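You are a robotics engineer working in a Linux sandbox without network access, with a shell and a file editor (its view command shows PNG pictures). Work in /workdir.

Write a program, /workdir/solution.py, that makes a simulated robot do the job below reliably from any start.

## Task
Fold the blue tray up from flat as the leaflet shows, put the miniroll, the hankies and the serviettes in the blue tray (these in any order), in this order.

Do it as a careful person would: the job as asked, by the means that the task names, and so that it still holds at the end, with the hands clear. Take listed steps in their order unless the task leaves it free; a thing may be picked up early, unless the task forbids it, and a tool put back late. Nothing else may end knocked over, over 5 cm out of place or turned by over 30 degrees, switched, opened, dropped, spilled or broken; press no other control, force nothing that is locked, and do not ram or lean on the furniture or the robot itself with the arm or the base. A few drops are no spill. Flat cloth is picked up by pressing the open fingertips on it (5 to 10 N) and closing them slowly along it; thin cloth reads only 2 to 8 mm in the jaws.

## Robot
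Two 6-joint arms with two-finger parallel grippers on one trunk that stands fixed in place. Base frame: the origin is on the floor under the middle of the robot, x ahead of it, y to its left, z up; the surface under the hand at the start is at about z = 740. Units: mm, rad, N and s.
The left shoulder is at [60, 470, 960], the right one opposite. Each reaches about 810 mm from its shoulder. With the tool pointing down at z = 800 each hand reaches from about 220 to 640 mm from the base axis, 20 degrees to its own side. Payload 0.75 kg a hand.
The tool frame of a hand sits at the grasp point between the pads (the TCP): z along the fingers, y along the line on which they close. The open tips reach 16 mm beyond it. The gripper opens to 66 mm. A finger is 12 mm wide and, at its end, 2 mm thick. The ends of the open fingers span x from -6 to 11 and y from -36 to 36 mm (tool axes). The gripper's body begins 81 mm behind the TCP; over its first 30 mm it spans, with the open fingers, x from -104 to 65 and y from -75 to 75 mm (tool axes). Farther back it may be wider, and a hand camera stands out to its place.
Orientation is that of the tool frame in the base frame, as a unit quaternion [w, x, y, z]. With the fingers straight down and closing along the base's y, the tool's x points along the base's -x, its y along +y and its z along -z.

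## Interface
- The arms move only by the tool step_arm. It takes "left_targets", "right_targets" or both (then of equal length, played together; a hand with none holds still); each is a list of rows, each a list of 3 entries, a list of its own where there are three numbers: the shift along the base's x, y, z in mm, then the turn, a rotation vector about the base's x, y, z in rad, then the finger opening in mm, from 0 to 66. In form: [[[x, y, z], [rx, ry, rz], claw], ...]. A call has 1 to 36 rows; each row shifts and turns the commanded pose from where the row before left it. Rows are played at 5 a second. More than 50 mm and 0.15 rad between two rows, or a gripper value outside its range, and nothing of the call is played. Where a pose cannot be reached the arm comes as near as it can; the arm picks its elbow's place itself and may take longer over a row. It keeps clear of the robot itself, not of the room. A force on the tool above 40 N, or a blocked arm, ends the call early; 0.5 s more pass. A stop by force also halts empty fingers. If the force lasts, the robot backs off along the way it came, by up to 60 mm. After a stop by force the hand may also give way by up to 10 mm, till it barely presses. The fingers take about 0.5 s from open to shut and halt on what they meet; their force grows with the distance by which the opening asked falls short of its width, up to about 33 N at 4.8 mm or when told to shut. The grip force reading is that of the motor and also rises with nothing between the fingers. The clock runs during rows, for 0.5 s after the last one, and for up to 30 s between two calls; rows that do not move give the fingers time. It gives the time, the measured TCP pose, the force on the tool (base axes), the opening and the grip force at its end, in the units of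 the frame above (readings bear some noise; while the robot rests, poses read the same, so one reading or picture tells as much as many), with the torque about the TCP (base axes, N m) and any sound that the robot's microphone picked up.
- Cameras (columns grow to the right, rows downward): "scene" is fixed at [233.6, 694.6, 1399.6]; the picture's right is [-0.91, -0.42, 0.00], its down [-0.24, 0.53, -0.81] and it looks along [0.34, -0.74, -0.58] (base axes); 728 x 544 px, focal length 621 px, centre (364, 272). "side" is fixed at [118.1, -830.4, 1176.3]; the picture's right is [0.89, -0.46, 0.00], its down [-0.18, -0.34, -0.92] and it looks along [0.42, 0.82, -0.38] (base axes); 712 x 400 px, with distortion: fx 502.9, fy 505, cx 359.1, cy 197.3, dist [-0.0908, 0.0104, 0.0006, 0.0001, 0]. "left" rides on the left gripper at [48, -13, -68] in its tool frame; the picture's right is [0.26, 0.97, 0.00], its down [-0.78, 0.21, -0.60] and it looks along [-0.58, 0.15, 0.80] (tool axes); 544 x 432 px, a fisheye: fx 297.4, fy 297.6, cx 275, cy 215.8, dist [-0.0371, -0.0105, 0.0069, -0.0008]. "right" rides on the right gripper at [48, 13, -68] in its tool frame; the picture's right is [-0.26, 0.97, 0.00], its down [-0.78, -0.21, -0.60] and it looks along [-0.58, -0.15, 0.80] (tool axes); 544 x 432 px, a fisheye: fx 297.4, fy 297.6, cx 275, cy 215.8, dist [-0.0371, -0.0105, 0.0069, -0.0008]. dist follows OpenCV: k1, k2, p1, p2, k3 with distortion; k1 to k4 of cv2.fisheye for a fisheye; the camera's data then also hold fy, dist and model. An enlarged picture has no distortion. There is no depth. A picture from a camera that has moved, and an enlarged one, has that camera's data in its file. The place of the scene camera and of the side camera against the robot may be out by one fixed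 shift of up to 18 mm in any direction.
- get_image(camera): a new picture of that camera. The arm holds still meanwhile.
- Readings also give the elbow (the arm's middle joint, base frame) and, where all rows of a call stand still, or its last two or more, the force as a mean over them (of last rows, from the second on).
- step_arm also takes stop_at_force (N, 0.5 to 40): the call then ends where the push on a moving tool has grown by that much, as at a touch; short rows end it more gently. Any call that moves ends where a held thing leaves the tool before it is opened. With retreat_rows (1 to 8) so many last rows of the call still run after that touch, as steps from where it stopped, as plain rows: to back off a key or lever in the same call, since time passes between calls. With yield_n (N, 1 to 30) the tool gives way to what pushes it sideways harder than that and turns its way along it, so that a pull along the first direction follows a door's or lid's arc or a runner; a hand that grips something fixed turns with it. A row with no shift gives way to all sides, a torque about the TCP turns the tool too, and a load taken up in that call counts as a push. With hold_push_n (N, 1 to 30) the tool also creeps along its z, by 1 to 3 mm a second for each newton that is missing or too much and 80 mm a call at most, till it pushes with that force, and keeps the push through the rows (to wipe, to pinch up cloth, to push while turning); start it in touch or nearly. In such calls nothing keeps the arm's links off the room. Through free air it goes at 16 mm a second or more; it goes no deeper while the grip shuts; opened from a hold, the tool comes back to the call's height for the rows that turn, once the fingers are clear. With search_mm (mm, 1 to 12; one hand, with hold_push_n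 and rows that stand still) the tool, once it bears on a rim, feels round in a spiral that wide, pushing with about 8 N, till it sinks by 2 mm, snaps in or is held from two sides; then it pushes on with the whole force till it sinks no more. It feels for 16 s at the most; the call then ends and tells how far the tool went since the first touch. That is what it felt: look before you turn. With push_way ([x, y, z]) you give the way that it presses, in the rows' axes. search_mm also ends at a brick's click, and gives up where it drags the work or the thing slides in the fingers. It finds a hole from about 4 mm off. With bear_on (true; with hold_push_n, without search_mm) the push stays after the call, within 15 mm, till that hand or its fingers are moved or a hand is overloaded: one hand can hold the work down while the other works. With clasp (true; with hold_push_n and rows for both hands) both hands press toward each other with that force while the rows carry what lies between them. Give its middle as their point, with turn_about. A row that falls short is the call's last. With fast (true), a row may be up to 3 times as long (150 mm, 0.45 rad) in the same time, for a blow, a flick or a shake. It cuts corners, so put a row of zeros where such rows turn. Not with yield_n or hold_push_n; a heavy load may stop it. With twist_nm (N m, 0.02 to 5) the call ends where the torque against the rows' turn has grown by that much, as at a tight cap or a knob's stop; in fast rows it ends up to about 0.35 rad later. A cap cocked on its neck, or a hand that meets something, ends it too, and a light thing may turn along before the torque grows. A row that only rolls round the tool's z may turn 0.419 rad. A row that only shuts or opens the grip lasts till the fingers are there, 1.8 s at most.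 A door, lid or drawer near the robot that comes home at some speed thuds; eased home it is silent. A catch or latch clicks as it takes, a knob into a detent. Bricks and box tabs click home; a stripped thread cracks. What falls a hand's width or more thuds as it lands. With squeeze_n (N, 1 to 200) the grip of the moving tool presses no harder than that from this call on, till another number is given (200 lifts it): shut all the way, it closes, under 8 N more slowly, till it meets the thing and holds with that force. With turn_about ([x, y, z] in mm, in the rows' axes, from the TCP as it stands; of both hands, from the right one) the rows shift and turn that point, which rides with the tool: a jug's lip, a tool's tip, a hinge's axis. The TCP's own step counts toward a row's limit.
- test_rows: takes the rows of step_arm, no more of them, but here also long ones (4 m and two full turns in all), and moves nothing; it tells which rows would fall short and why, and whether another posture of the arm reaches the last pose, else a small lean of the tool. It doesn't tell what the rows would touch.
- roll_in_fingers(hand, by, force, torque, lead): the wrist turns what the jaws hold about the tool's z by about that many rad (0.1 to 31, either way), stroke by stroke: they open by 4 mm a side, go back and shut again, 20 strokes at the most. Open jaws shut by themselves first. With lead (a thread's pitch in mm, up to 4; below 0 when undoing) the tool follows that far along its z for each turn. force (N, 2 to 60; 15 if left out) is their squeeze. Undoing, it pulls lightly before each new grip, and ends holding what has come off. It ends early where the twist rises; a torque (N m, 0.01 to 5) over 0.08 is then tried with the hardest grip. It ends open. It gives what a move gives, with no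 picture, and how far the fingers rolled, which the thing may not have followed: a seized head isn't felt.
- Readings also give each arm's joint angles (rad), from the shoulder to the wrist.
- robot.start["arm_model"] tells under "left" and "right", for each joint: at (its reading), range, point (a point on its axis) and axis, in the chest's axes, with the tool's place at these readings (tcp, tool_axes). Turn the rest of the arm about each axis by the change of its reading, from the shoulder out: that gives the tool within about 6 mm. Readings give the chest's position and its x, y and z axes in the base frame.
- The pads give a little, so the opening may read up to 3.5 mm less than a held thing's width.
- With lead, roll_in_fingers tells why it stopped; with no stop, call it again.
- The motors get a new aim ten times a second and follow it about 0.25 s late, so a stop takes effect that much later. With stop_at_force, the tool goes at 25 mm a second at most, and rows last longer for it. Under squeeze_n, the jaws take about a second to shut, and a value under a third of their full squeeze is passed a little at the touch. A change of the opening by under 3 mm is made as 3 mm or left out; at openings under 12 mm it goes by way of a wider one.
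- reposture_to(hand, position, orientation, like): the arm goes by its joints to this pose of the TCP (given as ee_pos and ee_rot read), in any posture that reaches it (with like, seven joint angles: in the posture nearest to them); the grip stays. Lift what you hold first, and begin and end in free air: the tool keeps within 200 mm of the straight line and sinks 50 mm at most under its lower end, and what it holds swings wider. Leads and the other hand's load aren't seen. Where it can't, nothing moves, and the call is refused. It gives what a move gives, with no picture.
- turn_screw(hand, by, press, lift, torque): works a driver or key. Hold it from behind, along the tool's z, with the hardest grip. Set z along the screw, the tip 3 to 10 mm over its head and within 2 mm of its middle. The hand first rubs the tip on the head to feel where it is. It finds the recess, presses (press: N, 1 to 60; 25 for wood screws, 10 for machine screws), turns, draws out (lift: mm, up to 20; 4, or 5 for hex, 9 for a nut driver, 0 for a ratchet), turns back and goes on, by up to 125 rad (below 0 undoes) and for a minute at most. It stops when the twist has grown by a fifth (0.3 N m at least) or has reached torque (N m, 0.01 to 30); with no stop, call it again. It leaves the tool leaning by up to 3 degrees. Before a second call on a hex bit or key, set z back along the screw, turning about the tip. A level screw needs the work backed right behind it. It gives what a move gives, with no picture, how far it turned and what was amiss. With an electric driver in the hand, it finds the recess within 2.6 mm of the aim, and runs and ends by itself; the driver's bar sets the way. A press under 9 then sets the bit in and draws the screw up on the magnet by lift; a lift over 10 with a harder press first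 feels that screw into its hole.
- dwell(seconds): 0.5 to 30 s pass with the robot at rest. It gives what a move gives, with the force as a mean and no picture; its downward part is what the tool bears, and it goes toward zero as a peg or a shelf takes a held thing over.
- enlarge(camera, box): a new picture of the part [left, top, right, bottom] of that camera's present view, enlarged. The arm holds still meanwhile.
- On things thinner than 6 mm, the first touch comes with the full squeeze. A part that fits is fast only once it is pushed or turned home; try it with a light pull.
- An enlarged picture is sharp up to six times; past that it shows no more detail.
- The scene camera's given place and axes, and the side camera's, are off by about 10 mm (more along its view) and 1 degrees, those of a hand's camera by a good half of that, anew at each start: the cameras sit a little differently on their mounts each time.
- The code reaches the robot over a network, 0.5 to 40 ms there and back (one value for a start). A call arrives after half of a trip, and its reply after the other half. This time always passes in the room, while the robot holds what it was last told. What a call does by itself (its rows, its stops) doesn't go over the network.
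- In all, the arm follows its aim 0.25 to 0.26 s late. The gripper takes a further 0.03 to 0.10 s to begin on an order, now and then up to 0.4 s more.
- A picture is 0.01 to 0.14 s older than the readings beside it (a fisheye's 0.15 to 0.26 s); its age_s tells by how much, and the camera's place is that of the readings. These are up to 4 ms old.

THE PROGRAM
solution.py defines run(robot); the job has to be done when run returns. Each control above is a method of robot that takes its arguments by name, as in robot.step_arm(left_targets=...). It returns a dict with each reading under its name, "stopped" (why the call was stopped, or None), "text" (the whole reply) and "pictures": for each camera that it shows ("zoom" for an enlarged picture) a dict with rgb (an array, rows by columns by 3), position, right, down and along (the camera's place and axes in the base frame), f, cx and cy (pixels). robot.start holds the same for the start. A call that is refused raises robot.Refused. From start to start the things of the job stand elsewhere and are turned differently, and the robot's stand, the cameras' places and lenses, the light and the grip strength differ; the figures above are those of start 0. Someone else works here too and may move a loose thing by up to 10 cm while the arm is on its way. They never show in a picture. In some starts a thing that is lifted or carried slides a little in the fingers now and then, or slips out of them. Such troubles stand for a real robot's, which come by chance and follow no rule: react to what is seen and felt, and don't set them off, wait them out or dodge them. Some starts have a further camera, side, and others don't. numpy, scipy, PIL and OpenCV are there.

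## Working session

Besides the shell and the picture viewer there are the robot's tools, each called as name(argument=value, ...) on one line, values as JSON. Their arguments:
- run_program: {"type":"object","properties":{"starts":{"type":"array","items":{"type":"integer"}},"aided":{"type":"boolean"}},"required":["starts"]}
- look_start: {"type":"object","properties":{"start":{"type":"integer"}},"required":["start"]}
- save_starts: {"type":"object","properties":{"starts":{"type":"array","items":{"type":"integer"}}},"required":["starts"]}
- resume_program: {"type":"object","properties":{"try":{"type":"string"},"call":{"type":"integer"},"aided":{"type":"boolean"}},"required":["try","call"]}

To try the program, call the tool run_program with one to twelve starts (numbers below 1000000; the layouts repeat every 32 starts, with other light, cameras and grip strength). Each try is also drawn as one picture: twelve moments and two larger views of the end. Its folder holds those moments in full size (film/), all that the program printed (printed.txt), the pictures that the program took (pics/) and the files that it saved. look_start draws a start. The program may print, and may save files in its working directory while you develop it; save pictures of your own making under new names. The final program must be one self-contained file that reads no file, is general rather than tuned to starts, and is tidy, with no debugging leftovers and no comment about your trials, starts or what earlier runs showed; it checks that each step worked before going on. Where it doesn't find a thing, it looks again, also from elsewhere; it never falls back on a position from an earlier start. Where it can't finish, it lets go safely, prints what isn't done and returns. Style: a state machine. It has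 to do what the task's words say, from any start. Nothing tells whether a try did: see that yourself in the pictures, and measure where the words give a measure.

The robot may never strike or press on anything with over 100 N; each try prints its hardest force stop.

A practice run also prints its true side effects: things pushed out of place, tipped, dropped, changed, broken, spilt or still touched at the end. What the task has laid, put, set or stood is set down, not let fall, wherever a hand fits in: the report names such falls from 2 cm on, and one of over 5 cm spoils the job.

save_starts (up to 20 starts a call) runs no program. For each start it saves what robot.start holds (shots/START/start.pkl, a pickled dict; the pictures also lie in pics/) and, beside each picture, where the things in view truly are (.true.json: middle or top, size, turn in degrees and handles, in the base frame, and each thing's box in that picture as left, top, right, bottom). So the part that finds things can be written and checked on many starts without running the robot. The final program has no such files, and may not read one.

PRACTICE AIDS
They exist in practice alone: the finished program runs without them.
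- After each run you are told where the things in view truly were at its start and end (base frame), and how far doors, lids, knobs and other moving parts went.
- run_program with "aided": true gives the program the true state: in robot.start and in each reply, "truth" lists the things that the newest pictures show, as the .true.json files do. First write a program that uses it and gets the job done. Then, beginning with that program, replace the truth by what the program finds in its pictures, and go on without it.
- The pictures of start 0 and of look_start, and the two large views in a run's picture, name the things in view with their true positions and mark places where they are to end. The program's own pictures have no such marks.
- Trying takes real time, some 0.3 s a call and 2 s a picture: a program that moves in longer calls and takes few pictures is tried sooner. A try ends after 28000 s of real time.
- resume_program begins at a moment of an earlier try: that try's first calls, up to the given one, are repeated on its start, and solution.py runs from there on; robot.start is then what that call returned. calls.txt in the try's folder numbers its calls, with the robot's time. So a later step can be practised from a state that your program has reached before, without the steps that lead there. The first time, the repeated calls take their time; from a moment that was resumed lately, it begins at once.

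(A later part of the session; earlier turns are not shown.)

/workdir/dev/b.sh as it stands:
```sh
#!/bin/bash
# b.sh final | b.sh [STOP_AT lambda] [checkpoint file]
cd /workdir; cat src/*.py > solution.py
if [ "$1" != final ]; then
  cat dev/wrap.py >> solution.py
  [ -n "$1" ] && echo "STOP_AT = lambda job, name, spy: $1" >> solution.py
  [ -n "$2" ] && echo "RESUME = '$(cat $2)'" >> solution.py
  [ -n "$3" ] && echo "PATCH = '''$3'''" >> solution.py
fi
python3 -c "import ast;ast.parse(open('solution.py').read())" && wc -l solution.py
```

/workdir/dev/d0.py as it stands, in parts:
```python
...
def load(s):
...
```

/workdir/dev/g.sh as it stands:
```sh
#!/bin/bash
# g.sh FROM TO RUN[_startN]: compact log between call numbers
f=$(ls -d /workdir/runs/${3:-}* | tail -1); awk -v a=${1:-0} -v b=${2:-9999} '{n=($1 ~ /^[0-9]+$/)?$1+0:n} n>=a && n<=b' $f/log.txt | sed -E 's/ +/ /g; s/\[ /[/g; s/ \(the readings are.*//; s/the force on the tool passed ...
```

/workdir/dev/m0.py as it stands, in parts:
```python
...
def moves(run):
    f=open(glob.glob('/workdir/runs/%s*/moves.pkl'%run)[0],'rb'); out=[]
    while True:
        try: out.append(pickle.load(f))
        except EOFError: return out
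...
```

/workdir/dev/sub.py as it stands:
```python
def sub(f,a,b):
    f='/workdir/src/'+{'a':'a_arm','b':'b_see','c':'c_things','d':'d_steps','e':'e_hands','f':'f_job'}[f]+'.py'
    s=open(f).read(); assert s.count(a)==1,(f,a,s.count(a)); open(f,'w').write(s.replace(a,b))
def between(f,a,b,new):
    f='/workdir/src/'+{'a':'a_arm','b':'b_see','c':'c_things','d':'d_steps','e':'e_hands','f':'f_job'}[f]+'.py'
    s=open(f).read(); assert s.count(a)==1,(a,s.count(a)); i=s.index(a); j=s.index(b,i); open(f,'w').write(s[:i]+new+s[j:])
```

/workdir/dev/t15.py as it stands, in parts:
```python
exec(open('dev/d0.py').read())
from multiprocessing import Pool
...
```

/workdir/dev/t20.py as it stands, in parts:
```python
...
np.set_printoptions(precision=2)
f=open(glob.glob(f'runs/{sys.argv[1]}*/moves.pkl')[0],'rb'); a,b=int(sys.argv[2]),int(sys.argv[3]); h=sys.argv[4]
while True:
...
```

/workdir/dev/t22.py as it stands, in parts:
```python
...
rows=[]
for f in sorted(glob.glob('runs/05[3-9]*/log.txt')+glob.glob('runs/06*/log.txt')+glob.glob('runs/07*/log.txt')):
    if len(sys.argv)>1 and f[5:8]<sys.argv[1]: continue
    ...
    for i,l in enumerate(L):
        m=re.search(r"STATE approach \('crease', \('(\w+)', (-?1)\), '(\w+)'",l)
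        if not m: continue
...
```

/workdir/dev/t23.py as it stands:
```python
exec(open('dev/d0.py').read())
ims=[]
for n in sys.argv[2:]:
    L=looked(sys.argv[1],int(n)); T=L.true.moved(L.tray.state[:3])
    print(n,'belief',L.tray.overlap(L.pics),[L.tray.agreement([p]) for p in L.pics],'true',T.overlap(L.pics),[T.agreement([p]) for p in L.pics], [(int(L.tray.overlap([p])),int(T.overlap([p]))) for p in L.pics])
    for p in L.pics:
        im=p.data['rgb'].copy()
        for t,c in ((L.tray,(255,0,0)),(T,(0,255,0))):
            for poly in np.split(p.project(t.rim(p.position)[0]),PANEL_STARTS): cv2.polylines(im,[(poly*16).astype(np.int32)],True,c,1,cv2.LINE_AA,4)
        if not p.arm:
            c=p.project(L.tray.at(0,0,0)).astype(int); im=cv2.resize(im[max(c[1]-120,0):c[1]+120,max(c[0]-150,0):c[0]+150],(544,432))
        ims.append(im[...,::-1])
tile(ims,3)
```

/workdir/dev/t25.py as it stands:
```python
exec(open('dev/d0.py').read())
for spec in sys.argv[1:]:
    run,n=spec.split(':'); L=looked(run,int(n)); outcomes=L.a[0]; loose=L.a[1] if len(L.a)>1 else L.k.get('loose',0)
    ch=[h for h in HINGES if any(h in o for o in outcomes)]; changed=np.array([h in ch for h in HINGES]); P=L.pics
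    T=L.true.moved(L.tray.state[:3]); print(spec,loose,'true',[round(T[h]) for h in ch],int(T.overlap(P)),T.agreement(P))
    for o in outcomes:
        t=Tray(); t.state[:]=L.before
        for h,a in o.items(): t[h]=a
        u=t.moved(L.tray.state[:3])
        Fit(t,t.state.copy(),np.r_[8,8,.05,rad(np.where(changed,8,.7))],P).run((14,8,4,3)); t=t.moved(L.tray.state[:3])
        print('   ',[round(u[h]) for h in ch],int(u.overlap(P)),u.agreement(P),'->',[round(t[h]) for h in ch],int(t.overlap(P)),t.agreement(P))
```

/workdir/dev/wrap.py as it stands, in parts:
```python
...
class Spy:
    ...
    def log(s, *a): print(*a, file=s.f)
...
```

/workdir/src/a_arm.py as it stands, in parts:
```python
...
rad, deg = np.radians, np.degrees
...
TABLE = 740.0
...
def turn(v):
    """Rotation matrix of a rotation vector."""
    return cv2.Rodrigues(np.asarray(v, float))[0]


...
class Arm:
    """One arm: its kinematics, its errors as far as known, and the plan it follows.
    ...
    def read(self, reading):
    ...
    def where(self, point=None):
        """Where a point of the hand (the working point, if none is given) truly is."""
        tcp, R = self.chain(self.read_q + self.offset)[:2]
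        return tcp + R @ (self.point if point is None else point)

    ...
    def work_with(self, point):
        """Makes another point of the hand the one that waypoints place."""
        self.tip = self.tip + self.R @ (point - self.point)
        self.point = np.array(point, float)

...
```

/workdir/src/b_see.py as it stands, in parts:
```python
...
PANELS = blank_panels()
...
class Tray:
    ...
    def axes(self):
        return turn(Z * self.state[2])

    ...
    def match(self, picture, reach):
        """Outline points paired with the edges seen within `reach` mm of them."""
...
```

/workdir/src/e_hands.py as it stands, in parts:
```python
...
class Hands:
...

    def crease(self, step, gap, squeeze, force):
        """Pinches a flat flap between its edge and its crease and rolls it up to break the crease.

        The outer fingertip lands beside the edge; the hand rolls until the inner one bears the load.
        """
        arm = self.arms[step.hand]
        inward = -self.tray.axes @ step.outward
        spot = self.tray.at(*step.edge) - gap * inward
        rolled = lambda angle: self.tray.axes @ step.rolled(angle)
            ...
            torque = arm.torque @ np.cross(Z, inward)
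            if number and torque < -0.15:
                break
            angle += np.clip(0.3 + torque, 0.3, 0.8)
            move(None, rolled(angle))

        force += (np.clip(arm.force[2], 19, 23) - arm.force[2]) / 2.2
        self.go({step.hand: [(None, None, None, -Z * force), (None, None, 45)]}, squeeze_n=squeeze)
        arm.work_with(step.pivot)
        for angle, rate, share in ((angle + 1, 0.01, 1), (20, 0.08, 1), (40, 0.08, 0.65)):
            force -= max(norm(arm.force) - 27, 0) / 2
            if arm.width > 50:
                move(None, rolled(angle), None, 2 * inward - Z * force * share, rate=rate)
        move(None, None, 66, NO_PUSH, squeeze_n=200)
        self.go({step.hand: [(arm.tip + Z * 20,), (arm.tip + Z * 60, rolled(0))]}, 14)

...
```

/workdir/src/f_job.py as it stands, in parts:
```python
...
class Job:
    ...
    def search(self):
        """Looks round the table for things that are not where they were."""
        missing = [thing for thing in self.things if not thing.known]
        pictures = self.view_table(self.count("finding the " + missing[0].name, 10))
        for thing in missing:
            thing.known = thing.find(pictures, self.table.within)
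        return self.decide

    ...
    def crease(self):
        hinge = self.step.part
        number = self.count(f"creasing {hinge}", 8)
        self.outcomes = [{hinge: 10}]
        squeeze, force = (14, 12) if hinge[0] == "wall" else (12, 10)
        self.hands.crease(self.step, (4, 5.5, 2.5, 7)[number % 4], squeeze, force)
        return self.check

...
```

```bash
cd /workdir; cat > dev/t26.py <<'EOF'
exec(open('dev/d0.py').read())
import re
rows=[]
for d in sorted(glob.glob('runs/06[1-9]*')+glob.glob('runs/07*')):
    if len(sys.argv)>1 and d[5:8]<sys.argv[1]: continue
    M={}; g=open(d+'/moves.pkl','rb')
    while True:
        try: m=pickle.load(g)
        except EOFError: break
        M[m[0]]=m
    L=open(d+'/log.txt').read().split('\n'); yaw=0
    for i,l in enumerate(L):
        s=re.search(r'SEE tray \[\s*(\S+)\s+(\S+)\s+(\S+)\]',l)
        if s: yaw=float(s[3])
        m=re.search(r"STATE approach \('crease', \('(\w+)', (-?1)\), '(\w+)'",l)
        if not m: continue
        hand=m[3]; A=turn(Z*rad(yaw)); out=A@PANELS[m[1],int(m[2])][2]; seq=[]
        for k in L[i+1:]:
            if 'STATE' in k and 'crease' not in k: break
            g=re.match(r'\s*(\d+) t\d+ crease .* q(\S+) w(\S+)( p\d+)?(.*)',k)
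            if not g: continue
            n,_,r,st=M[int(g[1])]; a=Arm(hand,r); a.offset=st[hand][1]; R=a.axes(); w=min(a.width,66)
            way=np.sign(R[:,1]@out); roll=deg(np.arcsin(way*R[2,1])); lean=deg(np.arcsin(R[2,0])); yw=deg(np.arcsin(np.cross(out,way*R[:,1])[2]))
            seq.append((roll,lean,yw,a.where(np.array([0,way*w/2,16]))[2]-TABLE,a.where(np.array([0,-way*w/2,16]))[2]-TABLE,float(g[2]),w,g[5]))
        if len(seq)<5: continue
        j=next((n for n in range(2,len(seq)) if seq[n][6]<64.2),len(seq)-1)
        key={('wall','1'):'bw',('wall','-1'):'fw',('inner','1'):'liw',('inner','-1'):'riw'}[m[1],m[2]]
        a=re.search(key+r'=(\d+)',seq[-1][7]); a=int(a[1]) if a else 0
        rows.append((key[-2:],a<10,d[5:].replace('_start','/'),hand[0],'lean %4.1f yaw %4.1f'%seq[j][1:3],' '.join('%4.1f(%4.1f)'%(s[0],s[5]) for s in (seq[1],seq[j-2],seq[j-1],seq[j],seq[j+1])),'zo '+' '.join('%4.1f'%s[3] for s in (seq[1],seq[j-1],seq[j],seq[j+1])),'zi '+' '.join('%4.1f'%s[4] for s in (seq[j-1],seq[j],seq[j+1])),'w%.0f'%seq[j][6],'->%d'%a))
for r in sorted(rows): print(r[0],*r[2:],'FAIL'*r[1])
EOF
python3 dev/t26.py
```

```text
Traceback (most recent call last):
  File "/workdir/dev/t26.py", line 29, in <module>
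    rows.append((key[-2:],a<10,d[5:].replace('_start','/'),hand[0],'lean %4.1f yaw %4.1f'%seq[j][1:3],' '.join('%4.1f(%4.1f)'%(s[0],s[5]) for s in (seq[1],seq[j-2],seq[j-1],seq[j],seq[j+1])),'zo '+' '.join('%4.1f'%s[3] for s in (seq[1],seq[j-1],seq[j],seq[j+1])),'zi '+' '.join('%4.1f'%s[4] for s in (seq[j-1],seq[j],seq[j+1])),'w%.0f'%seq[j][6],'->%d'%a))
                                                                                                                                                                                    ~~~^^^^^
IndexError: list index out of range
```

```bash
cd /workdir; sed -i 's/        key={/        if j+1>=len(seq): continue\n        key={/' dev/t26.py; python3 dev/t26.py | grep -v "^iw"
```

```text
bw 061/50 l lean  0.1 yaw  0.6 -4.3( 1.0) -2.8( 0.5) -2.4(-0.7) -2.5(-0.6) -1.4(-0.6) zo  1.9  1.5  1.7  2.8 zi  4.3  4.5  4.3 w64 ->14 
bw 062/115 l lean -0.1 yaw  0.1 -4.0( 0.9) -2.7( 0.4) -2.3(-0.7) -2.2(-0.5) -1.3(-0.6) zo  0.2  0.5  0.6  1.5 zi  3.1  2.8  2.8 w59 ->22 
bw 062/115 l lean -0.4 yaw -0.3 -4.0( 1.0) -2.4(-0.0) -2.2(-0.6) -2.3(-0.5) -1.4(-0.6) zo  0.7  0.6  0.7  1.6 zi  3.2  3.2  3.2 w63 ->14 
bw 062/65 l lean  0.1 yaw -0.2 -3.8( 0.8) -2.8( 0.2) -2.4(-0.2) -2.7(-0.3) -1.9(-0.6) zo  0.0  0.0  0.2  1.0 zi  2.8  3.0  2.9 w58 ->17 
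bw 063/147 l lean  0.1 yaw -0.1 -4.0( 1.0) -2.3( 0.2) -2.3(-0.6) -2.0(-0.4) -1.2(-0.6) zo  0.1  0.2  0.5  1.1 zi  2.8  2.6  2.3 w61 ->12 
bw 063/147 l lean -0.3 yaw -0.3 -3.6( 1.0) -2.6( 0.4) -2.0(-0.5) -2.0(-0.4) -1.1(-0.4) zo  0.3  0.5  0.7  1.3 zi  2.9  2.8  2.4 w59 ->22 
bw 063/39 r lean  0.1 yaw -0.3 -3.6( 1.0) -2.4(-0.1) -2.1(-0.5) -2.4(-0.4) -1.7(-0.5) zo -0.5  0.0  0.1  0.8 zi  2.4  2.5  2.5 w59 ->14 
bw 063/63 l lean  0.3 yaw -0.3 -4.0( 1.0) -2.5( 0.2) -2.1(-0.5) -2.3(-0.4) -1.2(-0.8) zo -0.2 -0.5 -0.2  0.7 zi  1.9  2.2  2.0 w60 ->15 
bw 064/54 r lean  0.3 yaw -0.2 -3.6( 0.8) -2.8( 0.2) -2.5(-0.3) -2.7(-0.5) -1.7(-0.8) zo -2.4 -2.5 -2.4 -1.1 zi  0.4  0.4  0.6 w58 ->14 
bw 065/86 r lean  0.5 yaw  0.0 -4.1( 0.7) -2.7( 0.4) -2.2(-0.2) -2.2(-0.5) -1.1(-0.8) zo -2.6 -2.2 -2.3 -1.1 zi  0.3  0.1  0.1 w61 ->13 
bw 065/95 l lean -0.6 yaw  0.7 -4.0( 0.9) -2.2(-0.6) -1.4(-0.9) 18.8(-0.6) 37.9(-0.7) zo  0.3  1.3 23.1 41.4 zi  2.9  3.5  4.9 w60 ->15 
bw 062/65 l lean  0.2 yaw  0.1 -3.8( 0.7) -2.9( 0.3) -2.3(-0.5) -2.3(-0.3) -1.4(-0.7) zo  0.0  0.1  0.3  1.3 zi  2.7  2.7  2.7 w60 ->3 FAIL
bw 063/147 l lean  0.1 yaw -0.9 -3.7( 1.2)  0.2(-0.1)  0.4(-0.3)  0.4(-0.2)  1.0( 0.1) zo  2.9  3.2  3.1  6.1 zi  2.8  2.8  5.0 w46 ->0 FAIL
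bw 063/39 r lean -0.0 yaw -0.1 -3.8( 1.0) -2.3( 0.2) -2.1(-0.6) -2.1(-0.6) -1.0(-0.6) zo -0.7 -0.4 -0.2  1.0 zi  2.1  2.1  2.1 w61 ->0 FAIL
bw 063/54 r lean  0.3 yaw  0.4 -3.5( 0.6) -3.0( 0.3) -2.3(-0.3) -2.6(-0.4) -1.5(-0.5) zo -2.7 -2.2 -2.1 -0.7 zi  0.5  0.3  0.7 w54 ->0 FAIL
bw 063/54 r lean  0.4 yaw -0.2 -3.8( 0.6) -2.5(-0.0) -2.4(-0.5) -2.0( 0.0) -1.2(-0.4) zo -2.7 -2.3 -1.1 -0.3 zi  0.4  0.9  0.8 w57 ->0 FAIL
bw 063/54 r lean -0.0 yaw  0.4 -3.6( 0.7) -2.4(-0.1) -2.4(-0.5) -2.4(-0.4) -1.5(-0.6) zo -2.6 -2.1 -1.9 -0.7 zi  0.6  0.4  0.7 w55 ->0 FAIL
bw 063/54 r lean -0.1 yaw  0.1 -3.5( 0.7) -2.5(-0.1) -2.4(-0.5) -2.1(-0.3) -1.0(-0.6) zo -2.5 -2.2 -1.1 -0.0 zi  0.5  0.8  0.8 w51 ->0 FAIL
bw 063/63 l lean -0.3 yaw -0.2 -3.7( 0.8) -2.5( 0.2) -2.2(-0.5) -2.2(-0.6) -1.4(-0.6) zo -0.3 -0.1 -0.0  0.8 zi  2.5  2.4  2.3 w63 ->0 FAIL
bw 064/54 r lean  0.0 yaw -23.3 -4.2( 0.8) -2.4( 0.1) -2.3(-0.7) -2.1(-0.7) -0.9(-0.8) zo -2.7 -2.1 -2.0 -0.8 zi  0.5  0.3  0.2 w64 ->3 FAIL
bw 065/49 r lean  0.0 yaw -0.6 -3.6( 0.6) -2.7( 0.3) -2.2(-0.6) -2.5(-0.9) -1.5(-1.0) zo -2.4 -1.9 -1.9 -1.1 zi  0.7  0.5  0.4 w55 ->0 FAIL
bw 065/49 r lean  0.2 yaw -0.2 -3.7( 0.6) -2.4( 0.1) -2.2(-0.6) -2.6(-0.7) -1.5(-0.8) zo -2.4 -1.9 -2.2 -0.8 zi  0.6  0.4  0.7 w57 ->0 FAIL
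bw 065/49 r lean  0.2 yaw -0.2 -4.3( 0.5) -2.4(-0.1) -2.0(-0.7) -2.0(-0.8) -0.8(-0.8) zo -2.5 -1.7 -1.8 -0.5 zi  0.5  0.3  0.4 w60 ->0 FAIL
bw 065/49 r lean  0.3 yaw  0.1 -4.0( 0.6) -2.4( 0.0) -2.2(-0.7) -2.1(-0.6) -1.1(-0.7) zo -2.6 -2.1 -2.2 -0.9 zi  0.4  0.1  0.2 w61 ->0 FAIL
fw 061/50 r lean  0.3 yaw -0.8 -4.7( 0.6) -3.2( 0.3) -2.5(-0.6) -2.3(-0.7) -1.6(-0.9) zo -1.1 -1.1 -1.0 -0.2 zi  1.7  1.6  1.6 w64 ->15 
fw 062/115 r lean  0.1 yaw -0.2 -5.0( 0.5) -3.1( 0.3) -2.2(-0.2) -2.1(-0.5) -1.5(-1.1) zo  1.1  0.8  0.9  1.6 zi  3.3  3.2  3.2 w63 ->16 
fw 062/65 l lean  0.0 yaw  0.1 -4.3( 1.0) -2.6( 0.6) -2.2(-0.8) -2.2(-0.9) -1.4(-0.9) zo -0.5 -0.4 -0.4  0.5 zi  2.1  1.9  2.0 w61 ->15 
fw 063/147 r lean  0.0 yaw -0.2 -4.6( 1.2) -2.3( 0.3) -2.0(-1.1) -2.1(-1.1) -0.9(-1.1) zo  1.2  1.5  1.3  3.0 zi  3.8  3.5  3.9 w60 ->15 
fw 063/39 l lean  0.1 yaw  0.2 -4.2( 0.8) -2.7( 0.7) -1.9(-1.0) -2.0(-1.0) -1.1(-1.0) zo  0.4  0.8  0.8  1.7 zi  2.9  3.0  2.9 w61 ->15 
fw 063/54 l lean  0.0 yaw -0.4 -4.2( 0.8) -3.2( 0.8) -2.4(-0.2) -2.7(-0.5) -1.8(-0.9) zo -0.2 -0.3 -0.3  0.7 zi  2.5  2.4  2.5 w57 ->16 
fw 063/63 l lean  0.1 yaw  0.4 -4.4( 0.7) -3.1( 0.5) -2.4(-0.8) -2.2(-0.8) -1.3(-0.9) zo -0.9 -0.8 -0.7  0.4 zi  1.9  1.7  1.7 w62 ->12 
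fw 065/86 l lean  0.2 yaw  0.1 -3.9( 1.0) -2.9( 1.0) -2.3(-0.7) -2.7(-0.5) -1.8(-0.9) zo -0.1 -0.1 -0.1  0.8 zi  2.5  2.5  2.6 w55 ->15 
fw 065/95 l lean  0.1 yaw  0.0 -4.1( 0.7) -2.5( 0.5) -1.9(-1.0) -2.2(-1.0) -1.5(-1.0) zo -0.1  0.0  0.2  1.1 zi  2.2  2.4  2.5 w56 ->15 
```

```bash
cd /workdir; cp src/e_hands.py /tmp/e_keep.py; cat > /tmp/e.py <<'EOF'
exec(open('dev/sub.py').read())
sub('e','((angle + 1, 0.01, 1), (20, 0.08, 1), (40, 0.08, 0.65))','((angle + 1, 0.01, 1), (3,.08,1),(7,.08,1),(11,.08,1),(15,.08,1),(20, 0.08, 1), (40, 0.08, 0.65))')
EOF
python3 /tmp/e.py; dev/b.sh "name=='check'" runs/065_start49/ck_025.txt; cp /tmp/e_keep.py src/e_hands.py
```

```text
1916 solution.py
```

resume_program(try="065_start49", call=25, aided=true)

```text
start 49: the program ran to its end; ended at 56 s after 25 calls; force stops 0; side effects: none; picture: runs/066_start49/film.png
truly, at the start (base frame, mm): blue tray middle [427.0, -16.0, 741.0], turned -104.0 degrees; miniroll middle [496.0, 332.0, 789.0], turned -109.0 degrees; blue tray inside top [430.0, -17.0, 743.0], turned -104.0 degrees; hankies middle [578.0, -409.0, 753.0], turned -67.0 degrees; serviettes middle [298.0, -332.0, 758.0], turned -175.0 degrees; blue tray left front ear middle [365.0, 138.0, 741.0], turned to 0.0 degrees (shut 90.0, open 0.0); blue tray right front ear middle [300.0, -124.0, 741.0], turned to 0.0 degrees (shut 90.0, open 0.0); blue tray right wall top middle [384.0, -186.0, 741.0], turned to 0.0 degrees (shut 90.0, open 0.0); blue tray right outer wall middle [393.0, -152.0, 741.0], turned to 0.0 degrees (shut 90.0, open 0.0); blue tray right inner wall middle [376.0, -219.0, 741.0], turned to 0.0 degrees (shut 90.0, open 0.0); blue tray front wall middle [331.0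, 7.0, 741.0], turned to 0.0 degrees (shut 90.0, open 0.0); blue tray left outer wall middle [460.0, 119.0, 741.0], turned to 0.0 degrees (shut 90.0, open 0.0); blue tray left wall top middle [469.0, 153.0, 741.0], turned to 0.0 degrees (shut 90.0, open 0.0); blue tray left inner wall middle [477.0, 186.0, 741.0], turned to 0.0 degrees (shut 90.0, open 0.0); blue tray right back ear middle [488.0, -171.0, 741.0], turned to 0.0 degrees (shut 90.0, open 0.0); blue tray left back ear middle [553.0, 91.0, 741.0], turned to 0.0 degrees (shut 90.0, open 0.0)
truly, at the end (base frame, mm): blue tray middle [426.0, -17.0, 741.0], turned -104.0 degrees; miniroll middle [496.0, 332.0, 789.0], turned -109.0 degrees; blue tray inside top [430.0, -18.0, 743.0], turned -104.0 degrees; hankies middle [578.0, -409.0, 753.0], turned -67.0 degrees; serviettes middle [298.0, -332.0, 758.0], turned -175.0 degrees; blue tray left outer wall middle [461.0, 119.0, 742.0], turned to 0.1 degrees (shut 90.0, open 0.0); blue tray right back ear middle [487.0, -172.0, 742.0], turned to 0.0 degrees (shut 90.0, open 0.0); blue tray left wall top middle [469.0, 152.0, 742.0], turned to -0.0 degrees (shut 90.0, open 0.0); blue tray left back ear middle [553.0, 90.0, 742.0], turned to 0.0 degrees (shut 90.0, open 0.0); blue tray back wall middle [522.0, -41.0, 742.0], turned to 0.6 degrees (shut 90.0, open 0.0); blue tray left front ear middle [366.0, 137.0, 742.0], turned to 0.0 degrees (shut 90.0, open 0.0); blue tray left inner wall middle [477.0, 186.0, 742.0], turned to -0.0 degrees (shut 90.0, open 0.0); blue tray right outer wall middle [392.0, -153.0, 742.0], turned to 0.1 degrees (shut 90.0, open 0.0); blue tray front wall middle [331.0, 7.0, 742.0], turned to 0.0 degrees (shut 90.0, open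 0.0); blue tray right wall top middle [384.0, -187.0, 742.0], turned to -0.0 degrees (shut 90.0, open 0.0); blue tray right inner wall middle [375.0, -220.0, 742.0], turned to -0.0 degrees (shut 90.0, open 0.0)
truly, parts that move: blue tray left front ear turns from 90 (shut) to 0 (open) degrees: 0 at the start, 0 to 0 on the way, 0 at the end; blue tray right front ear turns from 90 (shut) to 0 (open) degrees: 0 at the start, 0 to 0 on the way, 0 at the end; blue tray right wall top turns from 90 (shut) to 0 (open) degrees: 0 at the start, 0 to 0 on the way, -0 at the end; blue tray right outer wall turns from 90 (shut) to 0 (open) degrees: 0 at the start, 0 to 0.2 on the way, 0.1 at the end; blue tray right inner wall turns from 90 (shut) to 0 (open) degrees: 0 at the start, 0 to 0 on the way, -0 at the end; blue tray front wall turns from 90 (shut) to 0 (open) degrees: 0 at the start, 0 to 0 on the way, 0 at the end; blue tray left outer wall turns from 90 (shut) to 0 (open) degrees: 0 at the start, 0 to 0.1 on the way, 0.1 at the end; blue tray left wall top turns from 90 (shut) to 0 (open) degrees: 0 at the start, 0 to 0 on the way, -0 at the end
Stopped: development stop. Not done: folding the tray, packing the hankies, packing the serviettes, packing the miniroll.
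t 55.6 calls 50 pics 3 {}
```

```bash
cd /workdir; W=150 dev/g.sh 33 99 066 | grep crease
```

```text
33 t33 w20 STATE crease 
 34 t33 crease r[133.2 -85.7 2.3] lag[-1.3 -0.7 -2.7] r0.2 F[-3 -2 2] q-0.1 w66.0
 35 t36 crease r[101.5 -85.7 -0.3] lag[-0.1 -0.7 -0.8] r0.9 F[-9 -8 28] q1.0 w64.8 p12
 36 t36 crease r[101.2 -85.8 -0.2] lag[-0.4 -0.8 -0.8] r0.7 F[4 7 15] q0.3 w65.2 p12
 37 t37 crease r[101.4 -85.8 -0.3] lag[-0.2 -0.8 -0.9] r0.7 F[4 6 14] q0.3 w65.2 p12
 38 t38 crease r[101.3 -85.8 -0.6] lag[-0.3 -0.8 -1.1] r0.9 F[5 7 15] q0.3 w65.5 p12
 39 t38 crease r[101.2 -85.7 -0.8] lag[-0.4 -0.7 -1.4] r0.7 F[6 7 14] q-0.2 w65.5 p12
 40 t44 crease r[99.0 -86.1 -0.9] lag[-2.6 -1.1 -1.5] r0.6 F[4 5 18] q-0.7 w60.5 p14
 41 t45 crease r[66.0 -85.9 0.3] lag[-2.7 -0.9 -1.4] r0.8 F[7 6 17] q-0.8 w60.5 p14
 42 t46 crease r[65.8 -85.7 0.4] lag[-2.8 -0.7 -1.3] r0.8 F[7 7 17] q-0.8 w60.5 p14 bw=4
 43 t46 crease r[65.6 -85.4 0.5] lag[-3.0 -0.4 -1.2] r1.2 F[7 7 17] q-0.8 w60.2 p14 bw=8
 44 t47 crease r[65.5 -85.3 0.5] lag[-3.1 -0.3 -1.2] r1.2 F[9 10 15] q-0.7 w60.2 p14 bw=12
 45 t48 crease r[65.6 -85.3 0.6] lag[-3.1 -0.3 -1.1] r1.4 F[8 9 16] q-0.7 w60.2 p14 bw=16
 46 t49 crease r[58.5 -85.9 -2.3] lag[-10.1 -0.9 -4.1] r2.3 F[5 4 18] q-0.4 w44.2 p14
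 47 t51 crease r[68.1 -86.6 2.2] lag[-0.6 -1.6 0.5] r0.6 F[-1 0 -4] q0.0 w66.0
 48 t52 crease r[70.3 -85.1 61.6] lag[1.7 -0.1 -0.1] r0.6 F[-9 -10 2] q0.2 w66.0
```

```bash
cd /workdir; cat > /tmp/e.py <<'EOF'
exec(open('dev/sub.py').read())
sub('e','def crease(self, step, gap, squeeze, force):','def crease(self, step, gap, squeeze, force, shove):')
sub('e','2 * inward - Z * force * share','(shove * inward - Z * force) * share')
sub('e','''        arm.work_with(step.pivot)
''','''        arm.work_with(step.pivot * [1, arm.width / 66, 1])
        arm.tip = arm.tip + inward * (66 - arm.width) / 2
''')
sub('f','''        squeeze, force = (14, 12) if hinge[0] == "wall" else (12, 10)
        self.hands.crease(self.step, (4, 5.5, 2.5, 7)[number % 4], squeeze, force)''','''        forces = (16, 12, 4) if hinge[0] == "wall" else (12, 10, 2)
        self.hands.crease(self.step, (4, 5.5, 2.5, 7)[number % 4], *forces)''')
EOF
python3 /tmp/e.py; dev/b.sh "name=='check'" runs/065_start49/ck_025.txt
```

```text
1917 solution.py
```

resume_program(try="065_start49", call=25, aided=true)

```text
start 49: the program ran to its end; ended at 56 s after 23 calls; force stops 0; side effects: none; picture: runs/067_start49/film.png
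truly, at the start (base frame, mm): blue tray middle [427.0, -16.0, 741.0], turned -104.0 degrees; miniroll middle [496.0, 332.0, 789.0], turned -109.0 degrees; blue tray inside top [430.0, -17.0, 743.0], turned -104.0 degrees; hankies middle [578.0, -409.0, 753.0], turned -67.0 degrees; serviettes middle [298.0, -332.0, 758.0], turned -175.0 degrees; blue tray left front ear middle [365.0, 138.0, 741.0], turned to 0.0 degrees (shut 90.0, open 0.0); blue tray right front ear middle [300.0, -124.0, 741.0], turned to 0.0 degrees (shut 90.0, open 0.0); blue tray right wall top middle [384.0, -186.0, 741.0], turned to 0.0 degrees (shut 90.0, open 0.0); blue tray right outer wall middle [393.0, -152.0, 741.0], turned to 0.0 degrees (shut 90.0, open 0.0); blue tray right inner wall middle [376.0, -219.0, 741.0], turned to 0.0 degrees (shut 90.0, open 0.0); blue tray front wall middle [331.0, 7.0, 741.0], turned to 0.0 degrees (shut 90.0, open 0.0); blue tray left outer wall middle [460.0, 119.0, 741.0], turned to 0.0 degrees (shut 90.0, open 0.0); blue tray left wall top middle [469.0, 153.0, 741.0], turned to 0.0 degrees (shut 90.0, open 0.0); blue tray left inner wall middle [477.0, 186.0, 741.0], turned to 0.0 degrees (shut 90.0, open 0.0); blue tray right back ear middle [488.0, -171.0, 741.0], turned to 0.0 degrees (shut 90.0, open 0.0); blue tray left back ear middle [553.0, 91.0, 741.0], turned to 0.0 degrees (shut 90.0, open 0.0)
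truly, at the end (base frame, mm): blue tray middle [425.0, -17.0, 741.0], turned -105.0 degrees; miniroll middle [496.0, 332.0, 789.0], turned -109.0 degrees; blue tray inside top [429.0, -19.0, 743.0], turned -105.0 degrees; hankies middle [578.0, -409.0, 753.0], turned -67.0 degrees; serviettes middle [298.0, -332.0, 758.0], turned -175.0 degrees; blue tray left outer wall middle [461.0, 118.0, 742.0], turned to 0.0 degrees (shut 90.0, open 0.0); blue tray right back ear middle [484.0, -172.0, 747.0], turned to 0.0 degrees (shut 90.0, open 0.0); blue tray left wall top middle [470.0, 152.0, 742.0], turned to -0.0 degrees (shut 90.0, open 0.0); blue tray back wall middle [520.0, -43.0, 748.0], turned to 11.4 degrees (shut 90.0, open 0.0); blue tray left back ear middle [553.0, 88.0, 747.0], turned to 0.0 degrees (shut 90.0, open 0.0); blue tray left front ear middle [367.0, 138.0, 742.0], turned to 0.0 degrees (shut 90.0, open 0.0); blue tray left inner wall middle [479.0, 185.0, 742.0], turned to -0.0 degrees (shut 90.0, open 0.0); blue tray right outer wall middle [390.0, -153.0, 742.0], turned to 0.4 degrees (shut 90.0, open 0.0); blue tray front wall middle [331.0, 8.0, 742.0], turned to 0.1 degrees (shut 90.0, open 0.0); blue tray right wall top middle [381.0, -186.0, 742.0], turned to 0.0 degrees (shut 90.0, open 0.0); leaflet middle [715.0, -67.0, 873.0], turned -93.0 degrees
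truly, parts that move: blue tray left front ear turns from 90 (shut) to 0 (open) degrees: 0 at the start, 0 to 0 on the way, 0 at the end; blue tray right front ear turns from 90 (shut) to 0 (open) degrees: 0 at the start, 0 to 0 on the way, 0 at the end; blue tray right wall top turns from 90 (shut) to 0 (open) degrees: 0 at the start, 0 to 0 on the way, 0 at the end; blue tray right outer wall turns from 90 (shut) to 0 (open) degrees: 0 at the start, 0 to 0.7 on the way, 0.4 at the end; blue tray right inner wall turns from 90 (shut) to 0 (open) degrees: 0 at the start, 0 to 0 on the way, -0 at the end; blue tray front wall turns from 90 (shut) to 0 (open) degrees: 0 at the start, 0 to 0.1 on the way, 0.1 at the end; blue tray left outer wall turns from 90 (shut) to 0 (open) degrees: 0 at the start, 0 to 0 on the way, 0 at the end; blue tray left wall top turns from 90 (shut) to 0 (open) degrees: 0 at the start, 0 to 0 on the way, -0 at the end
Stopped: development stop. Not done: folding the tray, packing the hankies, packing the serviettes, packing the miniroll.
t 55.8 calls 48 pics 3 {}
```

```bash
cd /workdir; W=150 dev/g.sh 33 99 067 | grep crease; W=200 dev/g.sh 282 340 065_start86 | grep -v "rise\|travel\|press\|STATE [jd]"
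```

```text
33 t33 w20 STATE crease 
 34 t33 crease r[133.0 -86.5 1.8] lag[-1.5 -1.5 -3.2] r0.3 F[-4 -5 2] q-0.1 w66.0
 35 t35 crease r[101.3 -85.8 -0.1] lag[-0.3 -0.8 -0.6] r0.8 F[-5 -4 26] q0.5 w65.0 p12
 36 t36 crease r[101.1 -85.9 -0.1] lag[-0.5 -0.9 -0.6] r0.9 F[4 6 14] q0.3 w65.2 p12
 37 t37 crease r[101.1 -85.8 -0.4] lag[-0.5 -0.8 -1.0] r1.1 F[5 7 15] q0.3 w65.2 p12
 38 t37 crease r[101.2 -85.6 -0.8] lag[-0.4 -0.6 -1.3] r0.9 F[4 7 14] q0.1 w65.2 p12
 39 t38 crease r[101.0 -85.8 -0.9] lag[-0.6 -0.8 -1.4] r0.9 F[6 8 12] q-0.1 w65.2 p12
 40 t39 crease r[101.3 -85.8 -0.8] lag[-0.3 -0.8 -1.4] r0.6 F[8 10 12] q-0.6 w66.0 p12
 41 t45 crease r[99.3 -86.0 -0.8] lag[-2.3 -1.0 -1.4] r0.7 F[-4 -3 18] q-0.5 w60.5 p15
 42 t46 crease r[68.6 -85.6 0.6] lag[0.0 -0.6 -1.0] r0.4 F[12 10 17] q-0.6 w60.2 p16
 43 t47 crease r[66.3 -86.4 1.8] lag[-2.3 -1.4 0.2] r2.4 F[13 9 19] q-0.7 w59.2 p16 bw=19
 44 t49 crease r[65.4 -85.6 2.5] lag[-3.2 -0.6 1.0] r2.3 F[2 -1 26] q-0.7 w59.0 p10 bw=39
 45 t51 crease r[72.4 -85.6 5.8] lag[3.8 -0.6 4.2] r0.6 F[0 0 3] q-0.1 w65.8 bw=11
 46 t52 crease r[72.4 -84.3 63.2] lag[3.8 0.7 1.6] r0.8 F[-8 -10 0] q0.1 w66.0 bw=11
282 t433 w944 STATE approach ('end', ('inner', -1), 'right') 
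 SEE tray [407.0 7.6 -0.0] err [-3.0 0.6 -0.0] fw=88/89 bw=89/88 lfe=90/89 lbe=90/89 low=90/88 lwt=84/86 liw=96/94 rfe=92/90 rbe=92/90 row=0/2 riw=15/12 agree [(92, 1), (30, 0), (31, 0)] | h[-1 -3] | 
 290 t445 descend r[0.7 -215.7 35.3] lag[0.7 1.8 0.1] r0.3 F[1 1 2] q0.2 w65.3
 291 t446 descend r[0.2 -217.9 17.3] lag[0.2 -0.4 -1.0] r0.5 F[0 1 3] q0.2 w65.3
291 t446 w967 STATE close_end 
 292 t447 close_end r[-1.3 -217.0 11.2] lag[-1.3 0.5 0.9] r0.3 F[2 1 4] q0.2 w65.3 fw=88 bw=89 lfe=90 lbe=90 low=90 lwt=84 liw=96 rfe=92 rbe=92 riw=15
 293 t451 close_end r[1.1 -179.9 64.3] lag[1.1 -4.7 -0.2] r0.4 F[0 -1 -5] q0.2 w65.5 fw=88 bw=89 lfe=90 lbe=90 low=90 lwt=84 liw=96 rfe=92 rbe=92 row=12 rwt=10 riw=34
 294 t454 close_end r[0.9 -42.0 113.0] lag[0.9 -1.7 1.7] r0.4 F[-7 -8 2] q0.2 w65.3 fw=88 bw=89 lfe=90 lbe=90 low=90 lwt=84 liw=96 rfe=92 rbe=92 row=89 rwt=11 riw=36
 295 t458 close_end r[-1.0 -151.5 62.5] lag[-1.0 -1.2 1.1] r0.4 F[-5 -5 2] q0.2 w65.3 fw=88 bw=89 lfe=90 lbe=90 low=90 lwt=84 liw=96 rfe=92 rbe=92 row=41 riw=18
 296 t461 close_end r[-1.9 -67.3 86.6] lag[-1.9 -0.1 -1.2] r0.8 F[-8 -11 1] q0.1 w65.6 p3 fw=88 bw=89 lfe=90 lbe=90 low=90 lwt=84 liw=96 rfe=92 rbe=92 row=90 rwt=10 riw=28
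 297 t462 close_end r[-2.2 -57.0 72.5] lag[-2.2 -1.4 -2.3] r0.4 F[-6 -8 6] q0.1 w65.1 p4 fw=88 bw=89 lfe=90 lbe=90 low=90 lwt=84 liw=96 rfe=92 rbe=92 row=90 rwt=46 riw=38
 298 t464 close_end r[-2.5 -60.9 57.2] lag[-2.5 -5.3 0.3] r1.4 F[-9 -8 11] q0.3 w65.3 p4 fw=88 bw=89 lfe=90 lbe=90 low=90 lwt=84 liw=96 rfe=92 rbe=92 row=86 rwt=85 riw=38
 299 t467 close_end r[1.4 -80.8 121.1] lag[1.4 -1.8 1.1] r0.4 F[1 1 -4] q0.2 w65.3 fw=88 bw=89 lfe=90 lbe=90 low=90 lwt=84 liw=96 rfe=92 rbe=92 row=86 rwt=43 riw=18
 300 t469 close_end r[1.1 -166.0 100.0] lag[1.1 -1.0 1.0] r0.5 F[1 1 4] q0.2 w65.3 fw=88 bw=89 lfe=90 lbe=90 low=90 lwt=84 liw=96 rfe=92 rbe=92 row=38 rwt=57 riw=23
 301 t472 close_end r[1.0 -92.0 63.6] lag[1.0 -0.6 12.0] r0.8 F[-10 -10 19] q0.7 w66.0 p1 fw=88 bw=89 lfe=90 lbe=90 low=90 lwt=84 liw=96 rfe=92 rbe=94 row=75 rwt=64 riw=17
 !! stopped in row 4 (right hand):  44 N
 302 t474 close_end r[0.9 -82.4 66.7] lag[0.0 0.0 0.0] r0.0 F[-2 0 5] q0.1 w66.0 fw=88 bw=89 lfe=90 lbe=90 low=90 lwt=84 liw=96 rfe=92 rbe=94 row=84 rwt=52 riw=14
302 t474 w1028 STATE recover 
 303 t475 open_hands l[0.3 41.2 4.3] lag[-0.4 0.2 0.3] r0.3 F[-5 5 1] q0.2 w66.0 r[2.1 -84.4 66.8] lag[1.2 -2.0 0.1] r0.3 F[-5 -5 0] q0.2 w66.0
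 SEE tray [409.0 14.3 -0.8] err [-3.0 -6.7 0.2] fw=88/88 bw=89/88 lfe=90/89 lbe=90/89 low=90/87 lwt=84/86 liw=96/94 rfe=92/90 rbe=93/90 row=48/95 rwt=43/86 riw=14/94 agree [(48, 8), (61, 25), (45, 2)]
308 t481 w1045 STATE approach ('end', ('inner', -1), 'right') 
 SEE tray [409.3 20.4 -1.2] err [-2.7 -0.6 -0.2] fw=88/89 bw=89/89 lfe=90/89 lbe=90/89 low=90/86 lwt=84/86 liw=96/94 rfe=92/89 rbe=93/89 row=48/89 rwt=43/86 riw=14/94 agree [(51, 9), (28, 0), (22, 0)]
 315 t491 descend r[0.8 -102.8 112.0] lag[0.8 -0.7 0.0] r0.3 F[1 1 4] q0.2 w66.0
 316 t492 descend r[0.1 -102.2 95.9] lag[0.1 -0.0 0.9] r0.4 F[2 1 4] q0.2 w66.0
316 t492 w1067 STATE close_end 
 317 t495 close_end r[0.3 -81.4 63.0] lag[0.3 1.0 4.6] r0.6 F[7 10 1] q0.3 w55.9 fw=88 bw=89 lfe=90 lbe=90 low=90 lwt=84 liw=96 rfe=94 rbe=94 row=58 rwt=86 riw=28
 !! stopped in row 6 (right hand):  48 N
 318 t497 close_end r[0.7 -86.2 63.7] lag[0.0 0.0 0.0] r0.0 F[-3 -3 6] q0.2 w44.9 fw=88 bw=89 lfe=90 lbe=90 low=90 lwt=84 liw=96 rfe=99 rbe=99 row=58 rwt=86 riw=27
318 t497 w1078 STATE recover 
 319 t498 open_hands l[1.3 42.4 4.0] lag[0.7 0.8 0.2] r0.8 F[1 -1 0] q0.1 w66.0 r[0.6 -85.8 63.8] lag[-0.1 0.4 0.1] r0.1 F[0 1 2] q0.2 w54.9
 SEE tray [408.9 20.6 -0.8] err [-3.1 -5.4 0.2] fw=88/88 bw=89/88 lfe=90/89 lbe=90/89 low=90/84 lwt=84/85 liw=96/94 rfe=92/89 rbe=94/89 row=48/93 rwt=48/86 riw=18/94 agree [(48, 2), (34, 27), (39, 6)]
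324 t504 w1095 STATE approach ('end', ('inner', -1), 'right') 
 SEE tray [409.1 24.1 -1.0] err [-2.9 -1.9 0.0] fw=88/89 bw=89/89 lfe=90/89 lbe=90/89 low=90/85 lwt=84/85 liw=96/94 rfe=92/89 rbe=94/89 row=48/89 rwt=48/86 riw=18/94 agree [(55, 10), (28, 0), (24, 0)]
 331 t514 descend r[-0.8 -100.9 111.9] lag[-0.8 1.3 -0.0] r0.4 F[1 0 4] q0.2 w66.0
 332 t515 descend r[-0.4 -101.1 95.6] lag[-0.4 1.1 0.7] r0.5 F[1 0 4] q0.2 w66.0
332 t515 w1116 STATE close_end 
 333 t518 close_end r[1.2 -82.5 63.8] lag[1.2 -0.1 5.4] r0.7 F[7 9 0] q0.3 w55.9 fw=88 bw=89 lfe=90 lbe=90 low=90 lwt=84 liw=96 rfe=92 rbe=94 row=54 rwt=86 riw=27
 !! stopped in row 6 (right hand):  47 N
 334 t520 close_end r[1.5 -88.3 62.6] lag[0.0 0.0 0.0] r0.0 F[-3 -3 6] q0.1 w44.9 fw=88 bw=89 lfe=90 lbe=90 low=90 lwt=84 liw=96 rfe=96 rbe=96 row=54 rwt=90 riw=24
334 t520 w1127 STATE recover 
 335 t522 open_hands l[1.3 42.3 4.6] lag[0.8 -0.5 0.9] r0.4 F[1 -1 0] q0.1 w66.0 r[1.5 -87.7 62.8] lag[0.0 0.6 0.2] r0.3 F[2 2 2] q0.2 w54.7
 SEE tray [410.7 27.6 -0.9] err [-3.3 -0.4 0.1] fw=88/89 bw=89/89 lfe=90/89 lbe=90/89 low=90/85 lwt=84/85 liw=96/94 rfe=92/89 rbe=94/89 row=48/49 rwt=51/46 riw=18/22 agree [(53, 0), (53, 0), (25, 22)]
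340 t528 w1143 STATE approach ('end', ('inner', -1), 'right') 
```

```bash
cd /workdir; python3 dev/t25.py 065_start86:308 065_start86:324 065_start86:340 | sed 's/np.int64//g'; python3 dev/t23.py 065_start86 308 340 | sed 's/np.int64//g'
```

```text
065_start86:308 60 true [48, 43, 14] 66779 ((132), (31))
    [55, 55, 55] 64184 ((107), (49)) -> [48, 64, 61] 62172 ((114), (59))
    [49, 50, 17] 67288 ((123), (35)) -> [49, 43, 14] 66604 ((95), (42))
    [43, 0, 17] 59112 ((115), (51)) -> [56, -21, -6] 52455 ((131), (61))
    [0, 0, 10] 23694 ((111), (105)) -> [11, -10, -1] 23701 ((118), (106))
    [90, 86, 94] 61296 ((144), (38)) -> [94, 86, 94] 61051 ((149), (37))
065_start86:324 60 true [48, 48, 18] 66415 ((113), (23))
    [55, 55, 55] 64735 ((80), (41)) -> [50, 62, 62] 62900 ((83), (50))
    [49, 50, 17] 67011 ((115), (7)) -> [49, 45, 21] 66417 ((113), (14))
    [43, 0, 17] 58206 ((97), (33)) -> [48, -21, -4] 44416 ((111), (58))
    [0, 0, 10] 24365 ((84), (91)) -> [0, 0, 10] 24421 ((87), (92))
    [90, 86, 94] 60345 ((112), (65)) -> [96, 86, 94] 59995 ((121), (28))
065_start86:340 60 true [48, 51, 18] 68151 ((154), (0))
    [55, 55, 55] 64074 ((116), (30)) -> [51, 61, 61] 64153 ((129), (29))
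    [49, 50, 17] 68237 ((160), (0)) -> [49, 46, 22] 68476 ((159), (0))
    [43, 0, 17] 58651 ((121), (30)) -> [44, -19, -2] 43312 ((133), (57))
    [0, 0, 10] 24997 ((119), (81)) -> [-2, -2, 9] 23404 ((120), (83))
    [90, 86, 94] 58183 ((93), (85)) -> [93, 83, 94] 57759 ((95), (49))
308 belief 61193.35784529605 [((48), (8)), ((54), (29)), ((30), (28))] true 66779.37299535202 [((43), (4)), ((68), (11)), ((21), (16))] [(11545, 11614), (27685, 31849), (21962, 23315)]
340 belief 67873.18956339645 [((53), (0)), ((54), (0)), ((53), (0))] true 68151.17978366985 [((52), (0)), ((54), (0)), ((48), (0))] [(10734, 10790), (30715, 30793), (26423, 26567)]
```

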